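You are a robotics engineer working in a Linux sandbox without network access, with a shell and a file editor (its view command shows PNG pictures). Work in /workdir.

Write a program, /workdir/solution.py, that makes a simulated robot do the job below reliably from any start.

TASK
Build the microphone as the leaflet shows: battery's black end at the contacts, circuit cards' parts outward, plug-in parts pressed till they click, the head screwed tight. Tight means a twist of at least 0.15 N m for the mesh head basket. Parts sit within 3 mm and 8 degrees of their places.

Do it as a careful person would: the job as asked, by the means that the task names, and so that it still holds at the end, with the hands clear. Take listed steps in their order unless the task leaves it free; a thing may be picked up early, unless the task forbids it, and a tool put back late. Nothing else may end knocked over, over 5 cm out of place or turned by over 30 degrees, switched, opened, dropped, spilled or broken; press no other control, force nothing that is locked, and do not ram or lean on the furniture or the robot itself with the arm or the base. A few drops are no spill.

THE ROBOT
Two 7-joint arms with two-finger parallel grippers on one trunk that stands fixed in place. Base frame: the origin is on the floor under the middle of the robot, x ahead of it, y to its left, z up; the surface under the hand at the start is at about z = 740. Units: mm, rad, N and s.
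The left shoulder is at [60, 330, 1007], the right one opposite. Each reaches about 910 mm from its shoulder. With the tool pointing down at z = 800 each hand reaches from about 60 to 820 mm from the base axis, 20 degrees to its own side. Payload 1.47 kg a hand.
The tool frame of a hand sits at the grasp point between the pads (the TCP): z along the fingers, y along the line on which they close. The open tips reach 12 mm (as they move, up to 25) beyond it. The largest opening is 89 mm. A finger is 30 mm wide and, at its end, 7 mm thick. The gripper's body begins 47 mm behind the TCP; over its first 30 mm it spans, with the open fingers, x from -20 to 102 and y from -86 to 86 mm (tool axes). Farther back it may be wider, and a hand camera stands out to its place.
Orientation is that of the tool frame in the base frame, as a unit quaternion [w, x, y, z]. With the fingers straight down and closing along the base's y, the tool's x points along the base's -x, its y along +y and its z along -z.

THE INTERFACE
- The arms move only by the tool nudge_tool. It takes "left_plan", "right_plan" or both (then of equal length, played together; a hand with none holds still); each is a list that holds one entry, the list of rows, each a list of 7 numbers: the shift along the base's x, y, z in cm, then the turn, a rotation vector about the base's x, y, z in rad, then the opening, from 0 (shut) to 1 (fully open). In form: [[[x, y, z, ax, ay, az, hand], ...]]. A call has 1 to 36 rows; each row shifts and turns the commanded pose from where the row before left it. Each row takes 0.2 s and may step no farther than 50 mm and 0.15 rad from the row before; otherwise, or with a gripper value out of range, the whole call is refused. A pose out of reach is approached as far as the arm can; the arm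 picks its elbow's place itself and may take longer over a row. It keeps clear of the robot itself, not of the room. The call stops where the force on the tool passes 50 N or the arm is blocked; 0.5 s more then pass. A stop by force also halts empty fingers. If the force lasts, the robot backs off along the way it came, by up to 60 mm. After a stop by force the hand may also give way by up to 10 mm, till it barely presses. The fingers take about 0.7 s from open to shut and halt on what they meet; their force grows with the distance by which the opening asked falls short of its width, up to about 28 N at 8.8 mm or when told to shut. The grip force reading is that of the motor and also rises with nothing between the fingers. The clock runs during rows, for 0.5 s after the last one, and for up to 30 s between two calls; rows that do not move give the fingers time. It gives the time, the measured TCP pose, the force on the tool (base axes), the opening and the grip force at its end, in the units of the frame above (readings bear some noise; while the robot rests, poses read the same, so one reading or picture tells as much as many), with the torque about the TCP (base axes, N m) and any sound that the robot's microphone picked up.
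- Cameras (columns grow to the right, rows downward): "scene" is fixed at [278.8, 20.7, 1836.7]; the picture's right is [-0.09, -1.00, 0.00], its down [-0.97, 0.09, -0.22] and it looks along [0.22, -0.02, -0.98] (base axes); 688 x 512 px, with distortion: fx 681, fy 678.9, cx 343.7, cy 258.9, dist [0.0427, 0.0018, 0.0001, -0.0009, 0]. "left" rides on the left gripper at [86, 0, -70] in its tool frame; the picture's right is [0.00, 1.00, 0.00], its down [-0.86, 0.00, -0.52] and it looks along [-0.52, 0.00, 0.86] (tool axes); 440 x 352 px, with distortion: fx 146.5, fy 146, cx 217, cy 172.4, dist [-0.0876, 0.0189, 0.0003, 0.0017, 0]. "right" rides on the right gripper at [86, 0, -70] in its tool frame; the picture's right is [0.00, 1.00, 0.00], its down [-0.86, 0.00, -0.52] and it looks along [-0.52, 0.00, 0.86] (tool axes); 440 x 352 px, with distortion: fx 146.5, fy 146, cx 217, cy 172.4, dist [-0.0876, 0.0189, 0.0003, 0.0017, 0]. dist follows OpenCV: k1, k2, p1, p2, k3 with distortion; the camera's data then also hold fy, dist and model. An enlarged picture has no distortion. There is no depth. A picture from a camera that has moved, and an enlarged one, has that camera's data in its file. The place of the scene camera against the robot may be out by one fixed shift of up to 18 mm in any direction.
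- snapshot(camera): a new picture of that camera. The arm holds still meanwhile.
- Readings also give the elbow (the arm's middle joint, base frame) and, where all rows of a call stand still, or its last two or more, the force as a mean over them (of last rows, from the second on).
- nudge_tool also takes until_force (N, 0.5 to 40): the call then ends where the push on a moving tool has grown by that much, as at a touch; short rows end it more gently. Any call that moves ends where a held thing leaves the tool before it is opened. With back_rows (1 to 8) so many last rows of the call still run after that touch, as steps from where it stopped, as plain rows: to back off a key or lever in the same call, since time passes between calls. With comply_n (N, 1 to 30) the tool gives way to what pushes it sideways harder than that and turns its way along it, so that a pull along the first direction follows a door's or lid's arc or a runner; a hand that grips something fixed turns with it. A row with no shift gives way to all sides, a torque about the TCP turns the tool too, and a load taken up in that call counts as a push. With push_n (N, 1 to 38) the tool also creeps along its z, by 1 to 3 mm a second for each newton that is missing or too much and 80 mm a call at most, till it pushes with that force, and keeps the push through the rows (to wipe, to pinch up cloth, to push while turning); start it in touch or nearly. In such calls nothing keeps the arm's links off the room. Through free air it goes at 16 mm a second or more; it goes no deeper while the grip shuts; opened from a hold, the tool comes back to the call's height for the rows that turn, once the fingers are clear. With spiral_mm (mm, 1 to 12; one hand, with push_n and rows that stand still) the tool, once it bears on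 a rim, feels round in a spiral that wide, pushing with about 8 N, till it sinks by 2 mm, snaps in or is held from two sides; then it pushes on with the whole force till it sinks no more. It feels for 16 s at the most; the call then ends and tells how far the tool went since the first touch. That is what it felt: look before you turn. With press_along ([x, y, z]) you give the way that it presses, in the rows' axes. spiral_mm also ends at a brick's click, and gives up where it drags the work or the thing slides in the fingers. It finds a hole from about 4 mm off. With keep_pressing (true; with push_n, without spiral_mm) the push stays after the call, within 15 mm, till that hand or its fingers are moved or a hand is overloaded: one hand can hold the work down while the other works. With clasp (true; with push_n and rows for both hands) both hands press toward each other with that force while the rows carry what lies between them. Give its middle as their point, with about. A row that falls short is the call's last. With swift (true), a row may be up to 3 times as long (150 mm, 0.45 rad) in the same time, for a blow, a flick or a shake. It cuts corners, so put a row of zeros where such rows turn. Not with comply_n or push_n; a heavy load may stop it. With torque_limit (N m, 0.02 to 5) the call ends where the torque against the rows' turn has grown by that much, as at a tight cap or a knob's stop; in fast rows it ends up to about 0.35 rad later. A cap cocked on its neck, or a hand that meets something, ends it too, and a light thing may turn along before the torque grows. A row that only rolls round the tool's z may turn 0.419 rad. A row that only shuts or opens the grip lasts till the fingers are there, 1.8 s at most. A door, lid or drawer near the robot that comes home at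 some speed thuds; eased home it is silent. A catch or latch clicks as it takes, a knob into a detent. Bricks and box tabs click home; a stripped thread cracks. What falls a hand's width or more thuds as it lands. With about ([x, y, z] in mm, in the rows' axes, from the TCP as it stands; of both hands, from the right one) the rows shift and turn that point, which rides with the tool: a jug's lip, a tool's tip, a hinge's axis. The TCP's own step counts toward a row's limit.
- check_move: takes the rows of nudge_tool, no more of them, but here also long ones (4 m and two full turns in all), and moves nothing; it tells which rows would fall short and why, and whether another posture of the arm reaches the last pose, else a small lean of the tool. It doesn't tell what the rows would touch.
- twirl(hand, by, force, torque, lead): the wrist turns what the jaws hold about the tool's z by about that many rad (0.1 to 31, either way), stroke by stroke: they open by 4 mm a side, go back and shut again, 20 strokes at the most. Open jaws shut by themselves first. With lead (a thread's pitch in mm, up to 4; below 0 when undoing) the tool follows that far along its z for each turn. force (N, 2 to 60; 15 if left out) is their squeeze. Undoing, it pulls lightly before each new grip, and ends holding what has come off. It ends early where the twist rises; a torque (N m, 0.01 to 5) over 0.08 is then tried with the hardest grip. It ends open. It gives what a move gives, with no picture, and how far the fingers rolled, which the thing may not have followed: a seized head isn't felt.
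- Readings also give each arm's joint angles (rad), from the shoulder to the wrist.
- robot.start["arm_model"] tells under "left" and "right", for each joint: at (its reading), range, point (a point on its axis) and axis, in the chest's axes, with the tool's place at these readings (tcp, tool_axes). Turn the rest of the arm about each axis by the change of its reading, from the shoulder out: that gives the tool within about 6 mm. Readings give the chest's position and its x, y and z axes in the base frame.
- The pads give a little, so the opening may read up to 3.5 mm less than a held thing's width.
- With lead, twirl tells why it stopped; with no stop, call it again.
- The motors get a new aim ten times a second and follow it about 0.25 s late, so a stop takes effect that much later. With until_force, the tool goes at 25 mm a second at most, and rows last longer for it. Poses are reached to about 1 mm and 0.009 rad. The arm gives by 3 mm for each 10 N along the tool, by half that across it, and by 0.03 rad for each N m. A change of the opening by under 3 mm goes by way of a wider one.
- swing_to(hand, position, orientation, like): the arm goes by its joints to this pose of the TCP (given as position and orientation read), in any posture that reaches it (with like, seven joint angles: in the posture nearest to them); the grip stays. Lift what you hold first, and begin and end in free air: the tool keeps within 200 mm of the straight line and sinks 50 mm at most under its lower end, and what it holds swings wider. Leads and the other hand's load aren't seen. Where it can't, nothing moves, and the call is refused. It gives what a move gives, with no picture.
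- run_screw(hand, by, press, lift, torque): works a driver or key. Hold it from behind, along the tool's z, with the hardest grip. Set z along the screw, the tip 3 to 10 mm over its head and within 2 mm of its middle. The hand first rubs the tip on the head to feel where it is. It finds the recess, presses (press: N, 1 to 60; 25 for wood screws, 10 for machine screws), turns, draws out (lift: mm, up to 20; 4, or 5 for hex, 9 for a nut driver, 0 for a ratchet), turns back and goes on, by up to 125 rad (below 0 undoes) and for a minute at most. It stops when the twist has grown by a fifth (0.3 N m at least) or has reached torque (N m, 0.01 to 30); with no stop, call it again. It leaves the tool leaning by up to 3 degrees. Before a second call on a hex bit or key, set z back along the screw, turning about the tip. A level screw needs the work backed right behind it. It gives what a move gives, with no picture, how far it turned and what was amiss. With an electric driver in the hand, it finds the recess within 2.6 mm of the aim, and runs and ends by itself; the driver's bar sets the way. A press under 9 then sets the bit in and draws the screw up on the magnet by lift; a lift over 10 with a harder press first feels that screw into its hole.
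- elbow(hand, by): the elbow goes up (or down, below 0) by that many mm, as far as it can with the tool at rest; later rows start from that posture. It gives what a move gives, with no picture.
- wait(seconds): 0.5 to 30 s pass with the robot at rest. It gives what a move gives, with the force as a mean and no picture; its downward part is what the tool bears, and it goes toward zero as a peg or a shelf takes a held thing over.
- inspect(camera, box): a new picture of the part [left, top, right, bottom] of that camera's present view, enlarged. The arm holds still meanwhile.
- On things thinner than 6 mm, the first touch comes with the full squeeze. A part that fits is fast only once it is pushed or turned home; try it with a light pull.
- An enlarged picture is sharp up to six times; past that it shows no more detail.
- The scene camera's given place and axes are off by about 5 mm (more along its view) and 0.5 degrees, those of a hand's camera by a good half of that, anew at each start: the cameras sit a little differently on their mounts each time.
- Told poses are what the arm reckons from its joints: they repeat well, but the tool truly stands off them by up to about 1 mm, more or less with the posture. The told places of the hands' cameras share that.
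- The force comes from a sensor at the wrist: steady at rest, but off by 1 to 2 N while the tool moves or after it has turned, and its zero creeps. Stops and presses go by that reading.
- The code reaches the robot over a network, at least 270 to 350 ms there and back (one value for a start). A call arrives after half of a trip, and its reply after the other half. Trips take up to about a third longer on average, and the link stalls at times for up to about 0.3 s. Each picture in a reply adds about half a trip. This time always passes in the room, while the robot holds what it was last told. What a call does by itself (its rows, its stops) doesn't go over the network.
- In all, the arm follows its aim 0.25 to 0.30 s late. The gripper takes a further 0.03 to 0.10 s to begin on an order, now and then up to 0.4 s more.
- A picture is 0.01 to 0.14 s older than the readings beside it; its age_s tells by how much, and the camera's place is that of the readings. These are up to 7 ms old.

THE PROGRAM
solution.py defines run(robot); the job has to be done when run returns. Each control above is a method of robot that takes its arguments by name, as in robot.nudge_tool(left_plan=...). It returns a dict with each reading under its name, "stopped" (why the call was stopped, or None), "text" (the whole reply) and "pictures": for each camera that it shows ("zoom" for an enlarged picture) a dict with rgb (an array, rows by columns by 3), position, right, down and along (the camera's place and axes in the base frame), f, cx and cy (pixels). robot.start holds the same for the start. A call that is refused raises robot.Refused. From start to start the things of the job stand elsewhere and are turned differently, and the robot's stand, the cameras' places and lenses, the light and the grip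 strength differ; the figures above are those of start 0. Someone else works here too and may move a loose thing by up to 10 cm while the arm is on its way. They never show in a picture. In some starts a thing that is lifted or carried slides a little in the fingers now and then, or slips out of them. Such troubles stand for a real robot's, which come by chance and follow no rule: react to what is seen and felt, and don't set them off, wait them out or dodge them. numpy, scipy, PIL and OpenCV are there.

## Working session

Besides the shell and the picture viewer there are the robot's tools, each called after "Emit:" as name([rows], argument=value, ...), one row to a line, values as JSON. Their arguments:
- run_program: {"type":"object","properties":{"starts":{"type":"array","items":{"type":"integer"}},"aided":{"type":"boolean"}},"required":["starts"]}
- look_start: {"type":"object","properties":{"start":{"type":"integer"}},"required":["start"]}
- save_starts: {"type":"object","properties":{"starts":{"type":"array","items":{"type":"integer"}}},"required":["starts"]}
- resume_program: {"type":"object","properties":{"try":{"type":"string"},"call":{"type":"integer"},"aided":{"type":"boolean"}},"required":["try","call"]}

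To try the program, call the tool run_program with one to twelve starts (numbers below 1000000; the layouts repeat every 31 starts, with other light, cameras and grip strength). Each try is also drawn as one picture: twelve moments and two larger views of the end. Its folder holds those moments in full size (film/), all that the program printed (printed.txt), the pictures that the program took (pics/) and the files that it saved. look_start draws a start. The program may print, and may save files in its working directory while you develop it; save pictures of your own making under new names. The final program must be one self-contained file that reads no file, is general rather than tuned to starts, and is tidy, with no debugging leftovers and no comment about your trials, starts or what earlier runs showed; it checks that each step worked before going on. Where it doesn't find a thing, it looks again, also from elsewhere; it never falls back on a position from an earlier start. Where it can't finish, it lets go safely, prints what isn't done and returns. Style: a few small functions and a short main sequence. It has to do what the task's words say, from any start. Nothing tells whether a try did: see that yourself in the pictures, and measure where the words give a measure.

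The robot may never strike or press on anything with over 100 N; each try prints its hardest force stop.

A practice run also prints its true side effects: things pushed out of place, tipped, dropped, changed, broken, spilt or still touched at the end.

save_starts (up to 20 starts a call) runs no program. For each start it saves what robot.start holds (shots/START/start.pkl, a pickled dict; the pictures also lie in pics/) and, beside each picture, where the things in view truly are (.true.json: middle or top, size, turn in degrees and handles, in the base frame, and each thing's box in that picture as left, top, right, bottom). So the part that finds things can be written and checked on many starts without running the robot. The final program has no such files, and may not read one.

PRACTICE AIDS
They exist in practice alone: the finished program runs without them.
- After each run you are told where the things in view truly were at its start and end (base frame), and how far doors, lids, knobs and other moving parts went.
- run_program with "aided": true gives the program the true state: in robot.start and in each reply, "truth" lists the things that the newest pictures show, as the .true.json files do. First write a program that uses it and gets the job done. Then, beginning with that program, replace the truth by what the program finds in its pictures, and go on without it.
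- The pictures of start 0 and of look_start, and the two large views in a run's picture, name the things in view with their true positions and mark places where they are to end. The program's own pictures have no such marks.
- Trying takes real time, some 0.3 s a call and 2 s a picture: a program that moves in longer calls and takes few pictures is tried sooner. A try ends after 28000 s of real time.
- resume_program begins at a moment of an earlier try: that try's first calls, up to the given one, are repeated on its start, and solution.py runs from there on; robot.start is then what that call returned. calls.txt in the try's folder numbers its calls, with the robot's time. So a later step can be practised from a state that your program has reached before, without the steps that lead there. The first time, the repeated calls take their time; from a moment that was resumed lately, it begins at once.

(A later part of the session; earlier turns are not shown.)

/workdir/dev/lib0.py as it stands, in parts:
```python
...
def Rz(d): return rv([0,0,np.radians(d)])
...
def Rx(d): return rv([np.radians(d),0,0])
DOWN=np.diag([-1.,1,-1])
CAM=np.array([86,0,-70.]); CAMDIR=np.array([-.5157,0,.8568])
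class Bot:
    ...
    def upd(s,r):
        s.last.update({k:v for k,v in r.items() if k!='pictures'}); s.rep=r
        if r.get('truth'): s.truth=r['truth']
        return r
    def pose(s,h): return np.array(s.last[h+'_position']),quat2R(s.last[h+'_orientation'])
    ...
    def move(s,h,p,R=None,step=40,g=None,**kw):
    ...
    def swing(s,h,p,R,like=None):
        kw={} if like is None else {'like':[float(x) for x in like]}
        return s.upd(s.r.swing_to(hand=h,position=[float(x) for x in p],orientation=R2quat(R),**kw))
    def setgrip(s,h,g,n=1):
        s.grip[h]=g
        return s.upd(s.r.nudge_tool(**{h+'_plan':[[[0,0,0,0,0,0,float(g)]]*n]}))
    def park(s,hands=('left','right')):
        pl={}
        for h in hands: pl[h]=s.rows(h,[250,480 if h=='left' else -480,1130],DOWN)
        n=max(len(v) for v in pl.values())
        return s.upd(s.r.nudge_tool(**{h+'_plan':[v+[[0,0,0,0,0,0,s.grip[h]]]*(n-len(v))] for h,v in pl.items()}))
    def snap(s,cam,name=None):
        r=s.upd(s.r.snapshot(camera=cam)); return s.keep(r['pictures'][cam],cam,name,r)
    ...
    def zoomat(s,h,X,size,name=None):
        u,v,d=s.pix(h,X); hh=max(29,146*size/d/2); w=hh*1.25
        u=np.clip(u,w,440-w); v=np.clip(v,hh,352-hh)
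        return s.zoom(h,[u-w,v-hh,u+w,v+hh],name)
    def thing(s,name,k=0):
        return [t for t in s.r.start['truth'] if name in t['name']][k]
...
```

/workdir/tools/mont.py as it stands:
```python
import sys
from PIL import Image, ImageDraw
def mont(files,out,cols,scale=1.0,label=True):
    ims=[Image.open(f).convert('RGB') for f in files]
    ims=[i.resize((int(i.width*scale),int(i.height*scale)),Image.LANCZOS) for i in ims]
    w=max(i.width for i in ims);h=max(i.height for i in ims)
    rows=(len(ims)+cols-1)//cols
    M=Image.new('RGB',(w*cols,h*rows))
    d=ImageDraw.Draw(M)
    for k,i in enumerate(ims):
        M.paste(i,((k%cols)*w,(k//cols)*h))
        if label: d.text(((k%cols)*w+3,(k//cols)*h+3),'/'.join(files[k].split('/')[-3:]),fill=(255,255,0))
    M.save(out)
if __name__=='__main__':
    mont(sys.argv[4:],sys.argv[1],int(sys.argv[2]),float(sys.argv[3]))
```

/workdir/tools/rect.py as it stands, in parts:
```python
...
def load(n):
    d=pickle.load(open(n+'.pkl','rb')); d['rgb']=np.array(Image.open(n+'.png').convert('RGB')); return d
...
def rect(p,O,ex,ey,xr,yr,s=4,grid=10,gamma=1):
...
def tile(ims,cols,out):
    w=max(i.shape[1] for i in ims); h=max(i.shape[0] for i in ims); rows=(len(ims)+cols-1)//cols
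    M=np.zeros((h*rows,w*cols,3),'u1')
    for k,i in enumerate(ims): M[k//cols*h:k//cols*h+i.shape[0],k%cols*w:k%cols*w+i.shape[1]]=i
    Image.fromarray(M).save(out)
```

View /workdir/view/a.png

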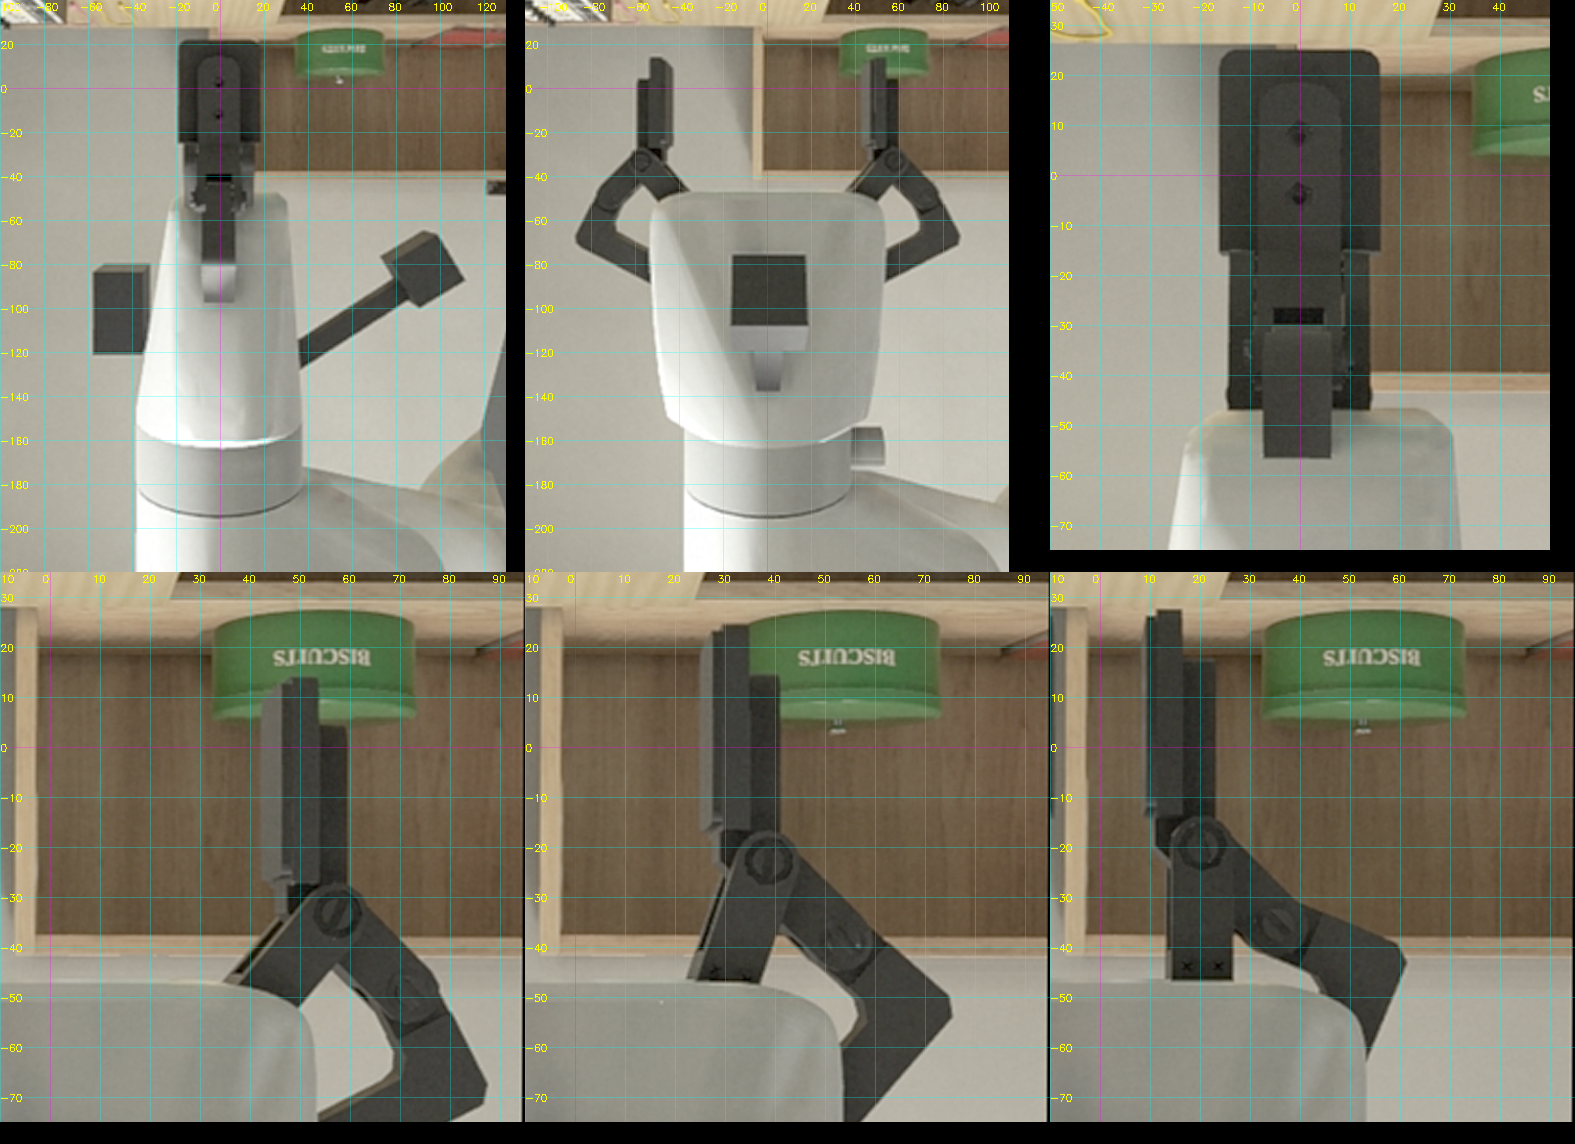

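```bash
cd /workdir; cat >> dev/lib0.py <<'E'
def camR(look,up):
    look=np.array(look,float); look/=np.linalg.norm(look); u=np.array(up,float); u-=look*(u@look); u/=np.linalg.norm(u)
    A=np.c_[look,u,np.cross(look,u)]; uc=np.array([.8568,0,.5157]); B=np.c_[CAMDIR,uc,np.cross(CAMDIR,uc)]
    return A@B.T
def tip(w): return -30+np.sqrt(55**2-(w/2-8.5)**2)
LOG=open('log.txt','w')
def log(*a): print(*a,file=LOG,flush=True)
E
cat > dev/studio.py <<'E'
def turn(b,h,p,yaw):
    # yaw the short or the long way, as the wrist allows
    q,R=b.pose(h); y0=np.degrees(np.arctan2((R@DOWN.T)[1,0],(R@DOWN.T)[0,0]))
    b.move(h,p,Rz(yaw)@DOWN)
def run(robot):
    b=Bot(robot); b.park()
    # name, index, width, closing axis in the part's frame (deg from local x), depth of the grip
    jobs={'left':[('battery cover',0,41,0,7),('nine volt',0,26,0,7),('deck',0,44,90,5),('frame',0,15,90,16),('tube',0,48,None,10),('card',0,2,90,9),('saddle',0,13,90,7),('capsule saddle',None,0,0,0),('microphone capsule',0,30,0,7),('rubber',0,44,None,6)],
          'right':[('knob',0,26,None,7),('basket',0,50,None,35),('mute',0,18,0,6),('brass',0,52,None,6),('pop',0,14,90,12)]}
    for h,sg in(('left',1),('right',-1)):
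        o='right' if h=='left' else 'left'
        P=np.array([420,110*sg,1000.]); 
        R=camR([0,sg,0],[0,0,-1]); C=P+[0,-235*sg,0]
        b.swing(o,C-R@CAM,R)
        for name,k,w,ax,dep in jobs[h]:
            if k is None: continue
            t=b.thing(name,k); c=np.array(t['centre']); top=t['foot_top_z'][1]
            yaw=45*sg if ax is None else sg*((sg*(t['yaw']+ax-90)+10)%180-10)
            Rg=Rz(yaw)@DOWN; g=np.array([c[0],c[1],top-dep+tip(w)])
            if name=='microphone capsule': g[:2]+=5*np.array([-np.sin(np.radians(t['yaw'])),np.cos(np.radians(t['yaw']))])*-1
            hi=1010 if name!='pop' else 1060
            op=min(1,(w+16)/88.8)
            b.move(h,[g[0],g[1],hi],Rg,g=op); b.move(h,g+[0,0,25],Rg); b.move(h,g,Rg,step=10,until_force=8)
            r=b.setgrip(h,0); log(name,'grip',r[h+'_opening'],r[h+'_finger_force'],r[h+'_wrist_force'],r[h+'_position'],g)
            nm=name.replace(' ','')
            b.snap(h,f'{nm}_ownfull')
            b.move(h,g+[0,0,30],Rg,step=10); b.move(h,[g[0],g[1],hi],Rg)
            r=b.upd(robot.wait(seconds=.5)); f0=r[h+'_wrist_force']
            H=t['foot_top_z'][1]-t['foot_top_z'][0]; off=tip(w)-dep+H/2
            size=max(t['size'])*1.25
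            Q=P+[0,0,off]
            b.move(h,[Q[0],Q[1],max(hi,Q[2])],Rg)
            for a in(0,45,90):
                b.move(h,Q,Rz(a*sg)@DOWN); b.zoomat(o,P,size,f'{nm}_{a}')
            if name in('pop','frame'):
                b.move(h,Q+[0,0,H/2-15],Rz(90*sg)@DOWN); b.zoomat(o,P,60,f'{nm}_lo90')
                b.move(h,Q+[0,0,H/2-15],DOWN); b.zoomat(o,P,60,f'{nm}_lo0')
            b.zoomat(h,b.pose(h)[0]-[0,0,off],size,f'{nm}_own')
            if name!='pop':
                Rb=Rx(-80*sg)@Rz(90*sg)@DOWN; bot=off+H/2
                b.move(h,Q+[0,40*sg,0],Rz(90*sg)@DOWN)
                b.move(h,P+[0,-30*sg,0]-Rb[:,2]*bot,Rb); b.zoomat(o,P+[0,-30*sg,0],max(t['size'][:2])*1.2,f'{nm}_bot')
                b.move(h,Q+[0,40*sg,0],Rz(90*sg)@DOWN)
            b.move(h,[g[0],g[1],hi],Rg); b.move(h,g+[0,0,25],Rg); b.move(h,g+[0,0,.3],Rg,step=10,until_force=5)
            r=b.setgrip(h,op); r=b.upd(robot.wait(seconds=.5)); log(name,'load',f0,r[h+'_wrist_force'])
            b.move(h,[g[0],g[1],hi],Rg)
        b.move(h,[300,400*sg,1080],DOWN,g=1)
        b.swing(o,[300,-400*sg,1080],DOWN,like=robot.start[o+'_joint angles'])
E
cat dev/lib0.py dev/studio.py > solution.py
```

```text
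(no output)
```

Emit:
run_program(starts=[4], aided=true)

```text
start 4: the program ran to its end; ended at 678 s after 375 calls; force stops 0; side effects: mic frame on the floor; picture: runs/006_start4/film.png
truly, at the start (base frame, mm): microphone desk base middle [550.0, -60.0, 768.0], turned -90.0 degrees; rubber damping ring middle [681.0, 29.0, 756.0], turned -124.0 degrees; preamp circuit card middle [631.0, 200.0, 780.0], turned -90.0 degrees; preamp circuit card middle [631.0, 275.0, 780.0], turned -90.0 degrees; microphone body tube middle [389.0, 312.0, 785.0], turned -124.0 degrees; brass trim ring middle [535.0, -245.0, 765.0], turned -90.0 degrees; nine volt battery middle [576.0, 158.0, 758.0], turned -166.0 degrees; microphone frame middle [343.0, 207.0, 796.0], turned -172.0 degrees; capsule deck middle [384.0, 79.0, 758.0], turned -15.0 degrees; capsule saddle middle [643.0, 316.0, 761.0], turned 25.0 degrees; microphone capsule middle [680.0, 205.0, 754.0], turned 137.0 degrees; mesh head basket middle [452.0, -258.0, 785.0], turned -107.0 degrees; battery cover middle [426.0, 167.0, 760.0], turned 129.0 degrees; gain knob middle [331.0, -155.0, 749.0], turned 116.0 degrees; mute button cap middle [532.0, -448.0, 756.0], turned 123.0 degrees; pop filter middle [595.0, -380.0, 850.0], turned -90.0 degrees
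truly, at the end (base frame, mm): microphone desk base middle [550.0, -60.0, 768.0], turned -90.0 degrees; rubber damping ring middle [680.0, 28.0, 756.0], turned -124.0 degrees; preamp circuit card middle [593.0, 201.0, 753.0], turned -93.0 degrees; preamp circuit card middle [631.0, 275.0, 780.0], turned -90.0 degrees; microphone body tube middle [389.0, 312.0, 785.0], turned -128.0 degrees; brass trim ring middle [534.0, -244.0, 765.0], turned -95.0 degrees; nine volt battery middle [575.0, 158.0, 758.0], turned -166.0 degrees; microphone frame middle [96.0, 315.0, 19.0], turned -5.0 degrees; capsule deck middle [385.0, 79.0, 758.0], turned -15.0 degrees; capsule saddle middle [642.0, 316.0, 761.0], turned 25.0 degrees; microphone capsule middle [680.0, 205.0, 754.0], turned 137.0 degrees; mesh head basket middle [452.0, -258.0, 785.0], turned -106.0 degrees; battery cover middle [426.0, 167.0, 760.0], turned 129.0 degrees; gain knob middle [331.0, -155.0, 749.0], turned 117.0 degrees; mute button cap middle [533.0, -448.0, 756.0], turned 123.0 degrees; pop filter middle [595.0, -380.0, 850.0], turned -90.0 degrees
stopped left stopped in row 3 (left hand): the force on the tool changed by as much as was asked; the commanded pose now lies on the row's line, as far along as the tool got
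stopped left stopped in row 12 (left hand): the held thing left the tool; the commanded pose is now the measured one
stopped left stopped in row 3 (left hand): the force on the tool changed by as much as was asked; the commanded pose now lies on the row's line, as far along as the tool got
  short left [631.   200.   826.79] [631.7 199.8 840.7] 0.2
stopped left stopped in row 3 (left hand): the force on the tool changed by as much as was asked; the commanded pose now lies on the row's line, as far along as the tool got
  short left [643.   316.   792.26] [642.5 316.9 795.8] 0.3
  short left [ 681.   29. 1010.] [ 681.1  102.7 1009.3] 0.8
  short left [ 681.   29. 1010.] [680.6  29.3 820.7] 0.4
  short left [ 681.   29. 1010.] [ 668.6   34.9 1010.7] 1.7
  short left [ 681.   29. 1010.] [680.9  30.6 972.5] 0.5
  short right [ 532. -448.  783.] [ 531.3 -446.1  781.8] 0.5
  short right [ 420.  -110.  1026.5] [ 420.7 -111.7 1025.3] 0.3
stopped right stopped in row 3 (right hand): the force on the tool changed by as much as was asked; the commanded pose now lies on the row's line, as far along as the tool got
  short right [ 595.   -380.    961.98] [ 595.2 -380.3  973.7] 0.3
stopped right stopped in row 3 (right hand): the force on the tool changed by as much as was asked; the commanded pose now lies on the row's line, as far along as the tool got
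  short right [ 595.   -380.    962.28] [ 595.6 -379.6  973.2] 0.4
```

```bash
cd /workdir; R=$(ls -d runs/* | tail -1); echo $R; cat $R/log.txt
```

```text
runs/006_start4
battery cover grip 40.5 21.7 [-0.2, -0.3, 0.0] [425.6, 166.4, 786.7] [426.   167.   787.67]
battery cover load [0.1, -0.2, -0.2] [-0.1, 0.0, -0.1]
nine volt grip 26.5 21.7 [0.1, -0.1, -0.1] [575.3, 157.5, 784.1] [576.   158.   783.82]
nine volt load [0.1, 0.0, -0.6] [0.1, -0.1, 0.2]
deck grip 42.8 21.9 [0.1, -0.1, -0.2] [383.6, 79.4, 786.7] [384.    79.   786.32]
deck load [0.0, 0.1, -0.6] [0.1, -0.1, -0.1]
frame grip 16.1 21.5 [0.1, -0.1, 0.0] [344.0, 206.6, 861.3] [343.   207.   860.99]
frame load [-0.1, -0.1, -1.2] [0.0, -0.2, 0.1]
tube grip 48.1 21.7 [-0.2, -0.1, 0.1] [388.8, 312.1, 833.5] [389.   312.   833.77]
tube load [0.1, -0.4, -1.0] [0.0, 0.2, 0.0]
card grip 2.3 18.8 [2.2, -0.2, 0.2] [632.1, 200.4, 826.7] [631.   200.   826.49]
card load [0.1, 0.1, 0.1] [0.2, -0.2, 0.0]
saddle grip 13.1 21.4 [0.0, -0.2, 0.0] [643.5, 316.4, 792.1] [643.   316.   791.96]
saddle load [0.2, 0.1, 0.0] [0.0, 0.0, -0.2]
microphone capsule grip 29.9 21.9 [0.1, -0.1, -0.2] [683.2, 208.3, 777.0] [683.41 208.66 776.61]
microphone capsule load [0.2, 0.0, -0.3] [-0.1, 0.1, -0.2]
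rubber grip 43.7 21.8 [0.0, 0.1, -0.1] [681.7, 29.6, 779.2] [681.    29.   779.32]
rubber load [0.1, 0.2, -0.2] [0.0, -0.1, 0.0]
knob grip 25.3 21.7 [0.0, -0.3, 0.1] [331.5, -154.8, 776.6] [ 331.   -155.    775.82]
knob load [-0.5, 0.0, -0.1] [-0.4, 0.0, -0.2]
basket grip 51.3 21.8 [-0.4, 0.1, 0.2] [452.0, -257.8, 809.0] [ 452.   -258.    809.47]
basket load [-0.2, 0.4, -0.6] [0.2, 0.2, 0.1]
mute grip 17.9 21.8 [0.3, -0.1, -0.1] [531.4, -446.3, 781.9] [ 532. -448.  783.]
mute load [-0.2, 0.1, 0.0] [0.3, 0.1, -0.1]
brass grip 52.0 21.6 [-0.6, -0.1, 2.4] [534.9, -245.2, 785.5] [ 535.   -245.    785.14]
brass load [-0.1, 0.0, -0.6] [0.3, 0.1, 0.4]
pop grip 0.0 18.1 [0.0, -0.2, 0.0] [595.0, -380.3, 973.5] [ 595.   -380.    961.98]
pop load [0.3, -0.1, 0.2] [-0.1, 0.1, -0.1]
```

```bash
cd /workdir; R=runs/006_start4; python3 tools/mont.py view/a.png 5 0.72 $(for n in batterycover ninevolt deck tube card; do echo $R/${n}_0.png $R/${n}_45.png $R/${n}_90.png $R/${n}_bot.png $R/${n}_own.png; done); python3 tools/mont.py view/b.png 5 0.72 $(for n in saddle microphonecapsule knob basket mute; do echo $R/${n}_0.png $R/${n}_45.png $R/${n}_90.png $R/${n}_bot.png $R/${n}_own.png; done)
```

```text
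(no output)
```

View /workdir/view/a.png

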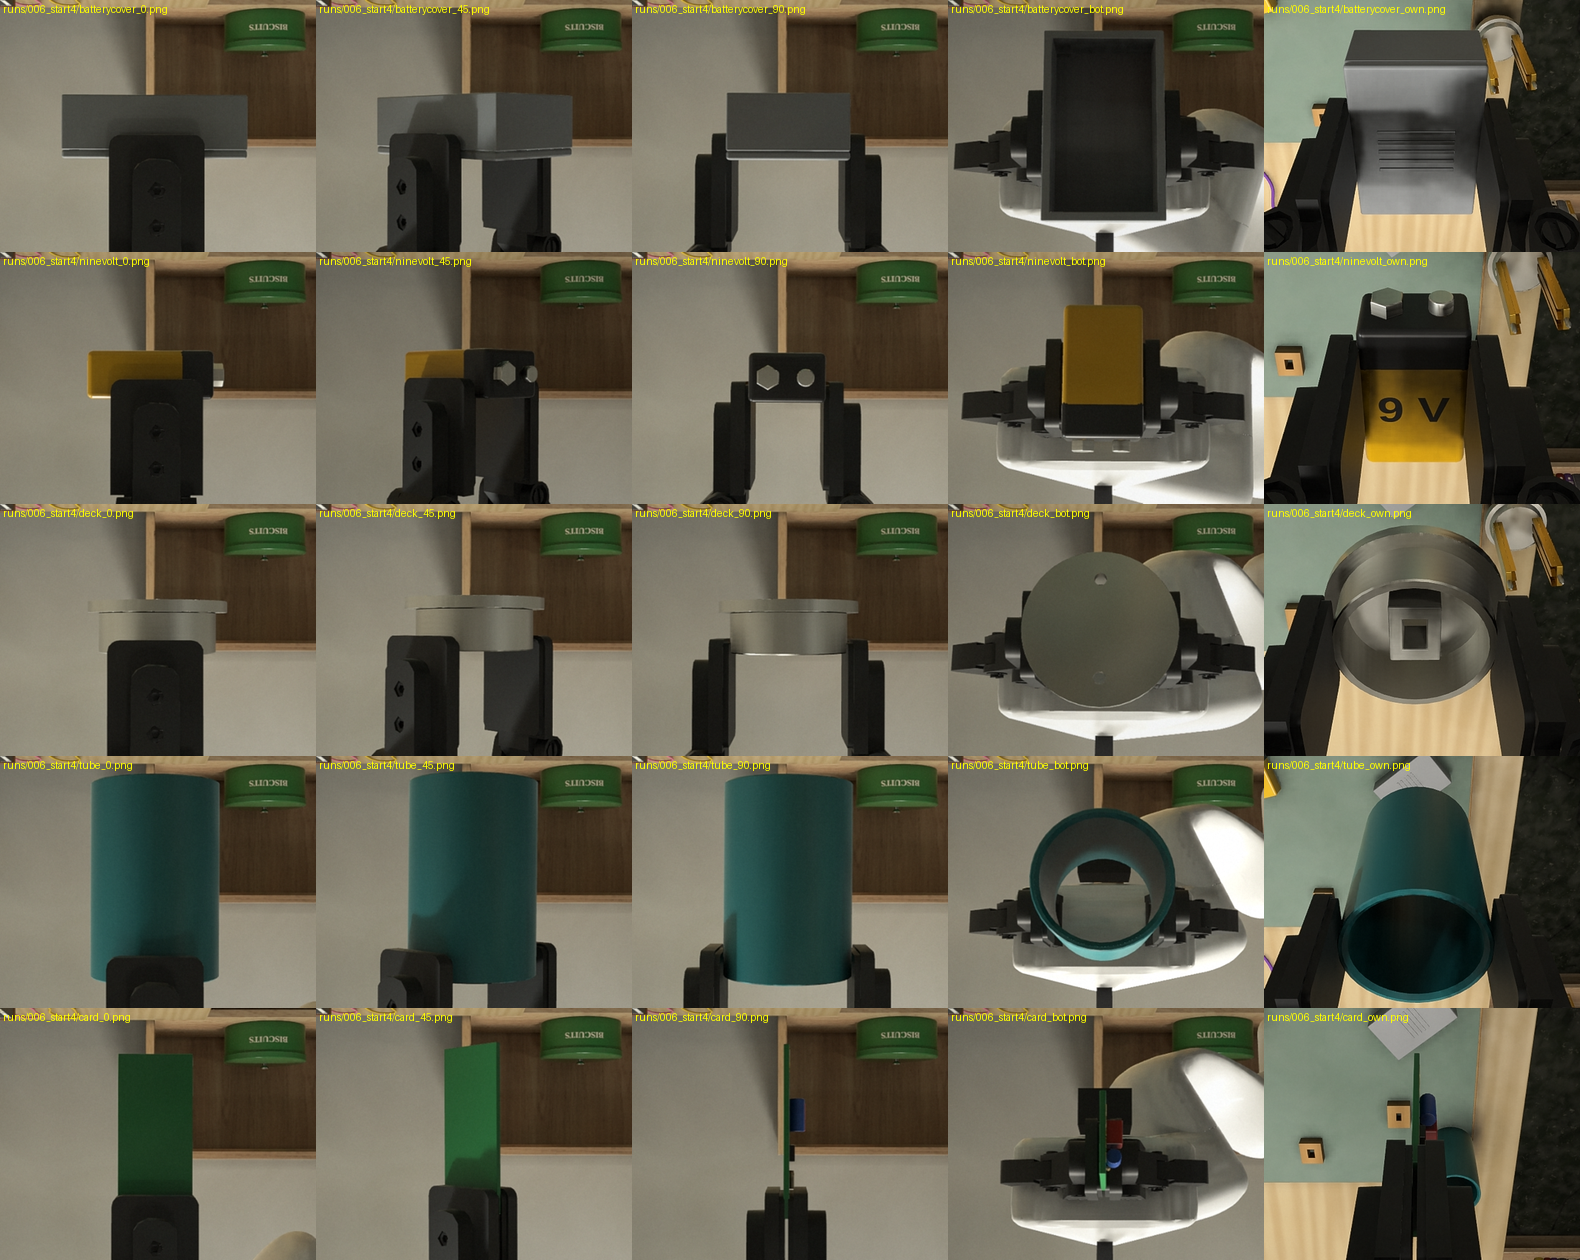

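View /workdir/view/b.png

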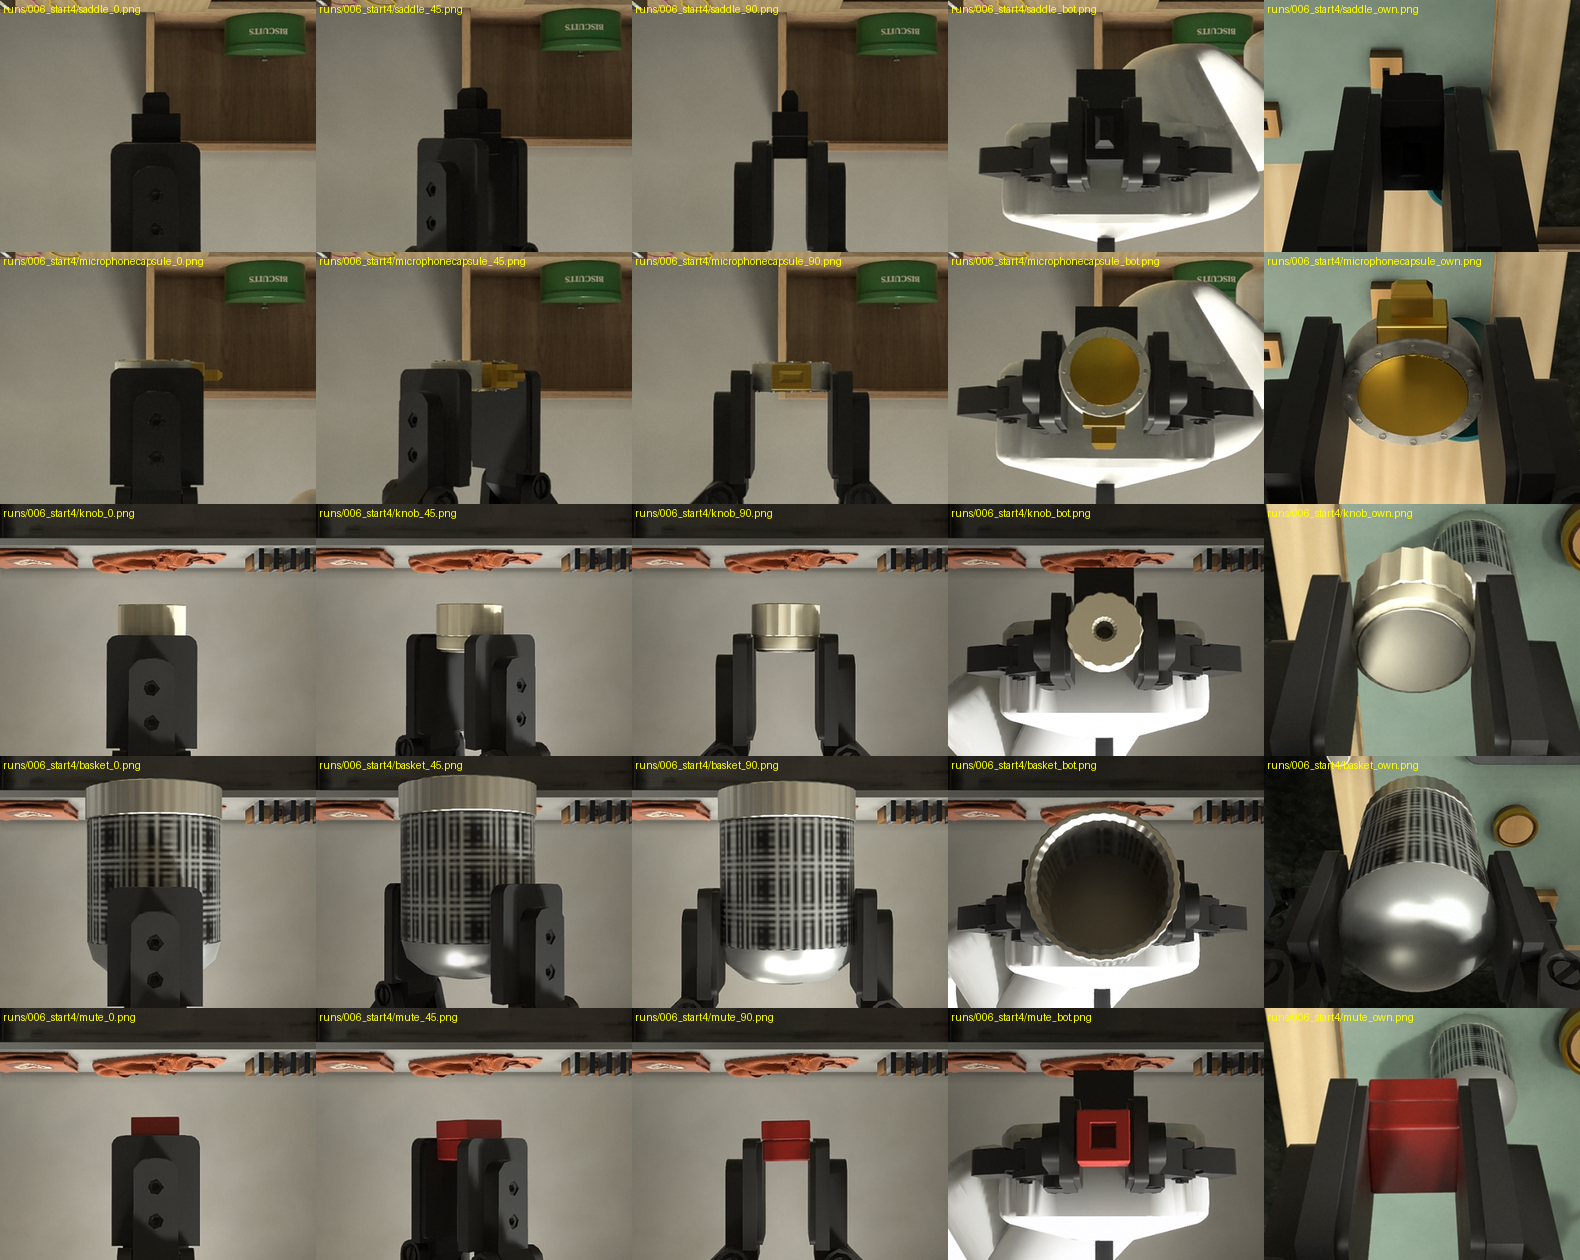

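```bash
cd /workdir; R=runs/006_start4; python3 tools/mont.py view/a.png 4 0.9 $R/frame_{0,45,90,lo0,lo90,own}.png $R/rubber_{90,bot}.png $R/brass_{90,bot,own}.png runs/004_start4/s15.png
```

```text
(no output)
```

View /workdir/view/a.png

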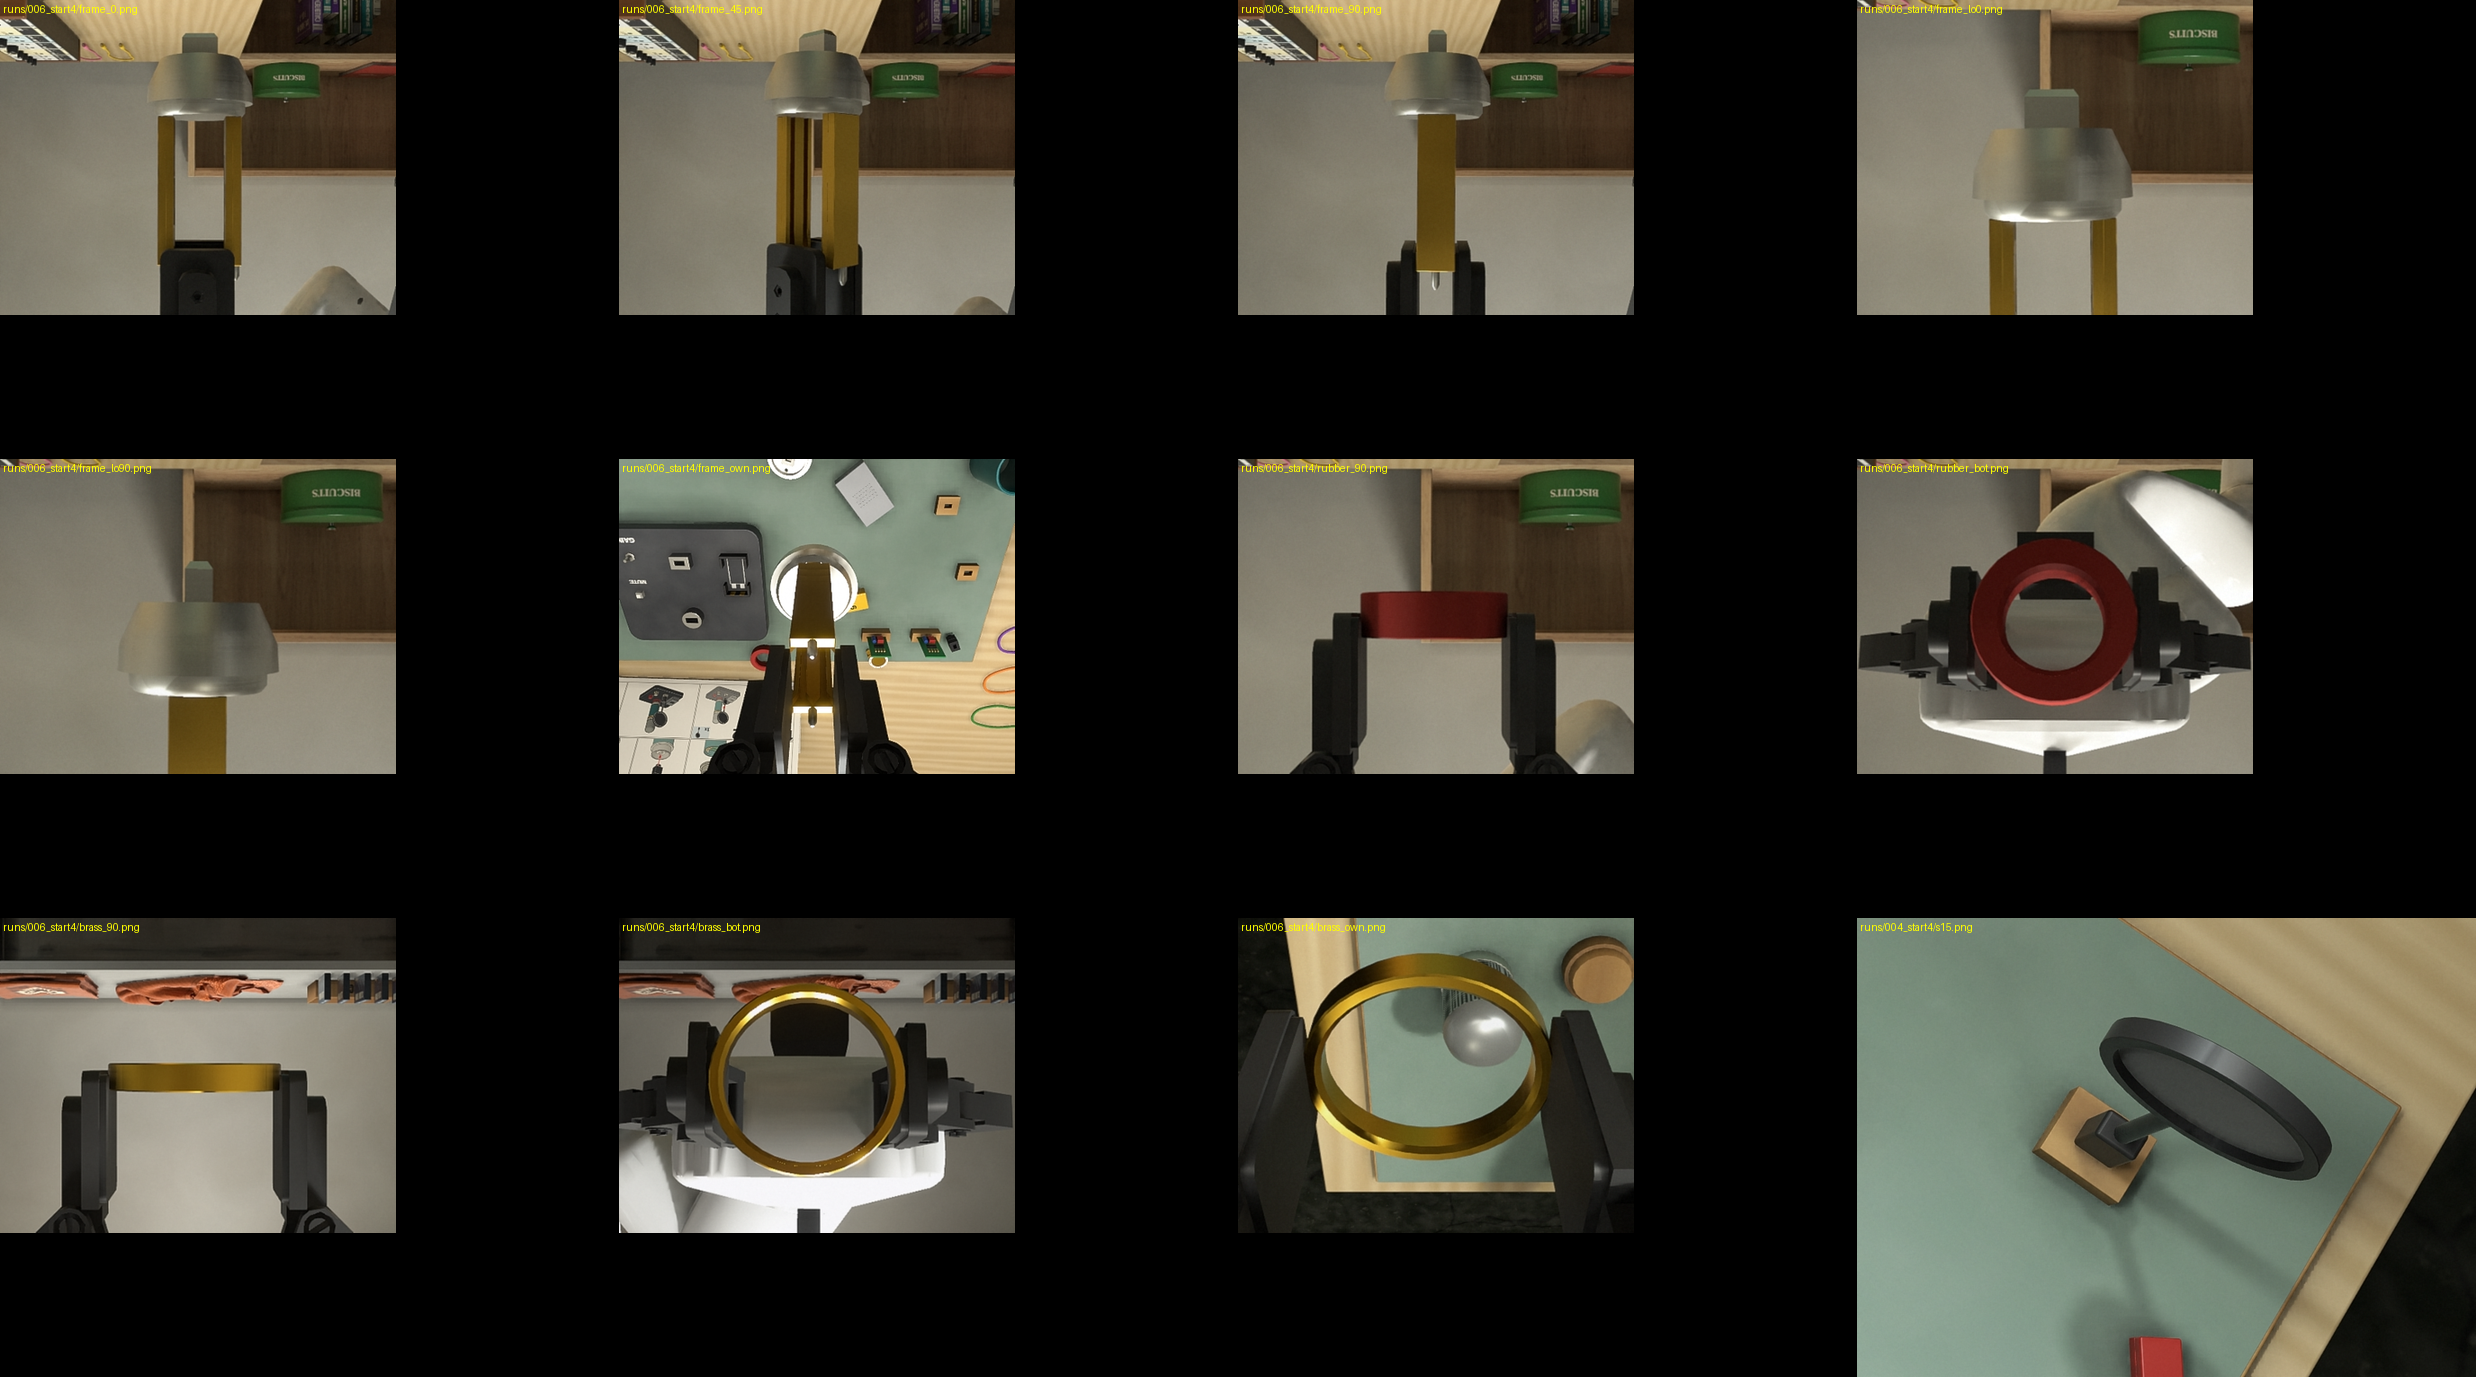

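```bash
cd /workdir; mkdir -p src; cat > src/a_geometry.py <<'E'
"""Builds the studio microphone kit in the leaflet's order.

The parts are found by fitting their shapes to the pictures, picked with the grip that has most
room, and set in by feel. Lengths are in mm; a pose is a 4 x 4 matrix in the robot's base frame.
"""
import itertools

import cv2
import numpy as np
from scipy.spatial import ConvexHull, cKDTree
from scipy.spatial.transform import Rotation

X, Y, Z = np.eye(3)


# ---------------------------------------------------------------- poses

def pose(position=(0, 0, 0), rotation=None):
    T = np.eye(4)
    T[:3, 3] = position
    if rotation is not None:
        T[:3, :3] = rotation
    return T


def turn(axis, degrees):
    return pose(rotation=Rotation.from_rotvec(np.radians(degrees) * np.asarray(axis, float)).as_matrix())


def inverse(T):
    return pose(-T[:3, :3].T @ T[:3, 3], T[:3, :3].T)


def place(T, points):
    return np.asarray(points) @ T[:3, :3].T + T[:3, 3]


def shifted(T, shift):
    return pose(T[:3, 3] + shift, T[:3, :3])


def nudged(T, step, pivot=(0, 0, 0)):
    """T moved by step (a shift and a rotation vector, in the outer frame) about its own point pivot."""
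    R = Rotation.from_rotvec(step[3:]).as_matrix()
    centre = place(T, pivot)
    return pose(centre + step[:3] - R @ centre, R) @ T


def difference(A, B, pivot=(0, 0, 0)):
    """The step that nudges A to B."""
    return np.r_[place(B, pivot) - place(A, pivot), Rotation.from_matrix(B[:3, :3] @ A[:3, :3].T).as_rotvec()]


def norm(v):
    return np.linalg.norm(v, axis=-1)


def unit(v):
    return v / np.maximum(norm(v), 1e-9)[..., None]


def angle(a, b):
    return np.degrees(np.arccos(np.clip(unit(np.asarray(a, float)) @ unit(np.asarray(b, float)), -1, 1)))


def heading(v):
    return np.degrees(np.arctan2(v[1], v[0]))


def upright(T):
    """T stood upright where it is."""
    return pose(T[:3, 3]) @ turn(Z, heading(T[:3, 0]))


# ---------------------------------------------------------------- shapes

def box(width, depth, z0, z1, x=0.0, y=0.0, tip=0.0):
    """Corners of a box; tip chamfers its lower end."""
    levels = [(z0, tip), (z0 + tip, 0), (z1, 0)] if tip else [(z0, 0), (z1, 0)]
    return np.array([(x + a * (width / 2 - cut), y + b * (depth / 2 - cut), z)
                     for z, cut in levels for a in (-1, 1) for b in (-1, 1)])


def lathe(*profile, x=0.0, y=0.0, sides=40):
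    """Corners of a round body with these (diameter, height) rings."""
    a = np.arange(sides) * 2 * np.pi / sides
    return np.vstack([np.c_[x + d / 2 * np.cos(a), y + d / 2 * np.sin(a), np.full(sides, z)] for d, z in profile])


def drum(diameter, z0, z1, x=0.0, y=0.0):
    return lathe((diameter, z0), (diameter, z1), x=x, y=y, sides=40 if diameter > 12 else 16)


def wheel(diameter, y0, y1, z, x=0.0):
    """Corners of a drum whose axis runs along y."""
    return drum(diameter, y0, y1, x, z)[:, [0, 2, 1]]


class Hull:
    """A convex body, given by its corners."""

    def __init__(self, corners):
        self.hull = ConvexHull(corners)
        self.planes = np.unique(self.hull.equations.round(5), axis=0)

    def depth(self, points):
        """How far the points lie inside; below zero outside."""
        return -(points @ self.planes[:, :3].T + self.planes[:, 3]).max(axis=1)

    def cut(self, starts, ways):
        """Where rays enter and leave; a ray that misses leaves before it enters."""
        slope = ways @ self.planes[:, :3].T
        slope[np.abs(slope) < 1e-9] = 1e-9
        t = -(starts @ self.planes[:, :3].T + self.planes[:, 3]) / slope
        return np.where(slope < 0, t, -np.inf).max(axis=1), np.where(slope > 0, t, np.inf).min(axis=1)

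    def edges(self, step):
        """Rows of point, direction, the normals to both sides and the length stood for."""
        hull, rows = self.hull, []
        for i, (facet, neighbours) in enumerate(zip(hull.simplices, hull.neighbors)):
            for k, j in enumerate(neighbours):
                first, second = hull.equations[i, :3], hull.equations[j, :3]
                if j > i and first @ second < 0.9999:
                    a, b = hull.points[np.delete(facet, k)]
                    n = max(1, round(norm(b - a) / step))
                    rows += [np.r_[a + (b - a) * (m + 0.5) / n, unit(b - a), first, second, norm(b - a) / n]
                             for m in range(n)]
        return np.array(rows)

    def skin(self, step):
        """Rows of point and normal, spread evenly over the surface."""
        a, b, c = self.hull.points[self.hull.simplices].transpose(1, 0, 2)
        areas = np.cumsum(norm(np.cross(b - a, c - a)) / 2)
        facet = np.searchsorted(areas, np.arange(step ** 2 / 2, areas[-1], step ** 2))
        count = np.arange(len(facet))[:, None]
        s, t = np.sqrt(count * 0.7548777 % 1), count * 0.5698403 % 1
        return np.c_[a[facet] + s * (b - a)[facet] + s * t * (c - b)[facet], self.hull.equations[facet, :3]]


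class Piece:
    """A convex body of one paint, less some convex holes."""

    def __init__(self, paint, corners, *holes):
        self.paint, self.corners = paint, corners
        self.body, self.holes = Hull(corners), [Hull(hole) for hole in holes]
        self.centre = (corners.min(axis=0) + corners.max(axis=0)) / 2
        self.radius = norm(corners - self.centre).max()

    def holds(self, points):
        inside = self.body.depth(points) > 0
        for hole in self.holes:
            inside &= hole.depth(points) < -0.01
        return inside

    def blocks(self, starts, ways):
        """Which rays meet this piece."""
        hit = np.zeros(len(starts), bool)
        near = np.flatnonzero(norm(np.cross(self.centre - starts, ways)) < self.radius)
        enter, leave = self.body.cut(starts[near], ways[near])
        enter = np.maximum(enter, 0.3)
        hit[near] = leave > enter + 0.1
        for hole in self.holes:
            hole_enter, hole_leave = hole.cut(starts[near], ways[near])
            hit[near] &= (hole_enter > enter + 0.1) | (hole_leave < leave - 0.1)
        return hit

    def edges(self, step):
        rows = [self.body.edges(step)]
        for hole in self.holes:
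            mouth = hole.edges(step)
            depth = -(mouth[:, :3] @ self.body.planes[:, :3].T + self.body.planes[:, 3])
            on = np.abs(depth.min(axis=1)) < 0.02
            mouth[:, 6:9] = self.body.planes[depth.argmin(axis=1), :3]
            mouth[:, 9:12] = 0
            rows.append(mouth[on])
        return np.vstack(rows)

    def skin(self, step):
        rows = np.vstack([self.body.skin(step)] + [hole.skin(step) * [1, 1, 1, -1, -1, -1] for hole in self.holes])
        return rows[self.holds(rows[:, :3] - 0.05 * rows[:, 3:])]


class Shape:
    """A rigid thing made of pieces, with points on its edges and on its surface."""

    def __init__(self, *pieces):
        self.pieces = pieces
        self.corners = np.vstack([piece.corners for piece in pieces])
        low, high = self.corners.min(axis=0), self.corners.max(axis=0)
        self.centre, self.size = (low + high) / 2, high - low
        self.radius = norm(self.corners - self.centre).max()
        self.step = float(np.clip(self.radius / 11, 1.3, 4.0))
        self.edges = np.vstack([piece.edges(min(self.step, 2.0)) for piece in pieces])
        skins = [piece.skin(self.step) for piece in pieces]
        skin = np.vstack(skins)
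        bare = ~np.any([piece.holds(skin[:, :3] + 0.05 * skin[:, 3:]) for piece in pieces], axis=0)
        self.skin = skin[bare]
        self.paints = np.repeat([piece.paint for piece in pieces], [len(rows) for rows in skins])[bare]

    def hides(self, points, eye):
        ways = unit(eye - points)
        return np.any([piece.blocks(points, ways) for piece in self.pieces], axis=0)

    def outline(self, eye):
        """The rows of the edge points that show from eye: creases and the silhouette."""
        rows = self.edges
        way = eye - rows[:, :3]
        first, second = np.sum(rows[:, 6:9] * way, axis=1) > 0, np.sum(rows[:, 9:12] * way, axis=1) > 0
        crease = np.sum(rows[:, 6:9] * rows[:, 9:12], axis=1) < 0.6
        rows = rows[(first != second) | (crease & first)]
        return rows[~self.hides(rows[:, :3], eye)]

    def face(self, eye):
        """The surface points that show from eye, their paints and the areas that they show."""
        slant = np.sum(self.skin[:, 3:] * unit(eye - self.skin[:, :3]), axis=1)
        seen = np.flatnonzero(slant > 0.05)
        seen = seen[~self.hides(self.skin[seen, :3], eye)]
        return self.skin[seen, :3], self.paints[seen], slant[seen] * self.step ** 2


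E
cat > /tmp/a.py <<'E'
import sys; sys.path.insert(0,'tools')
from rect import *
import json
p=json.load(open('runs/003_start1/pics/014_zoom.json')); p={k:np.array(v) for k,v in p.items()}; p['rgb']=np.array(Image.open('runs/003_start1/pics/014_zoom.png').convert('RGB'))
a=rect(p,[550,-110,767],[0,-1,0],[1,0,0],(-125,125),(-110,110),4,10,.8)
p=load('runs/004_start0/h00_1')
b=rect(p,[500,-10,767],[0,-1,0],[1,0,0],(-125,125),(-110,110),4,10,.6)
tile([a,b],2,'view/a.png')
E
python3 /tmp/a.py
```

```text
(no output)
```

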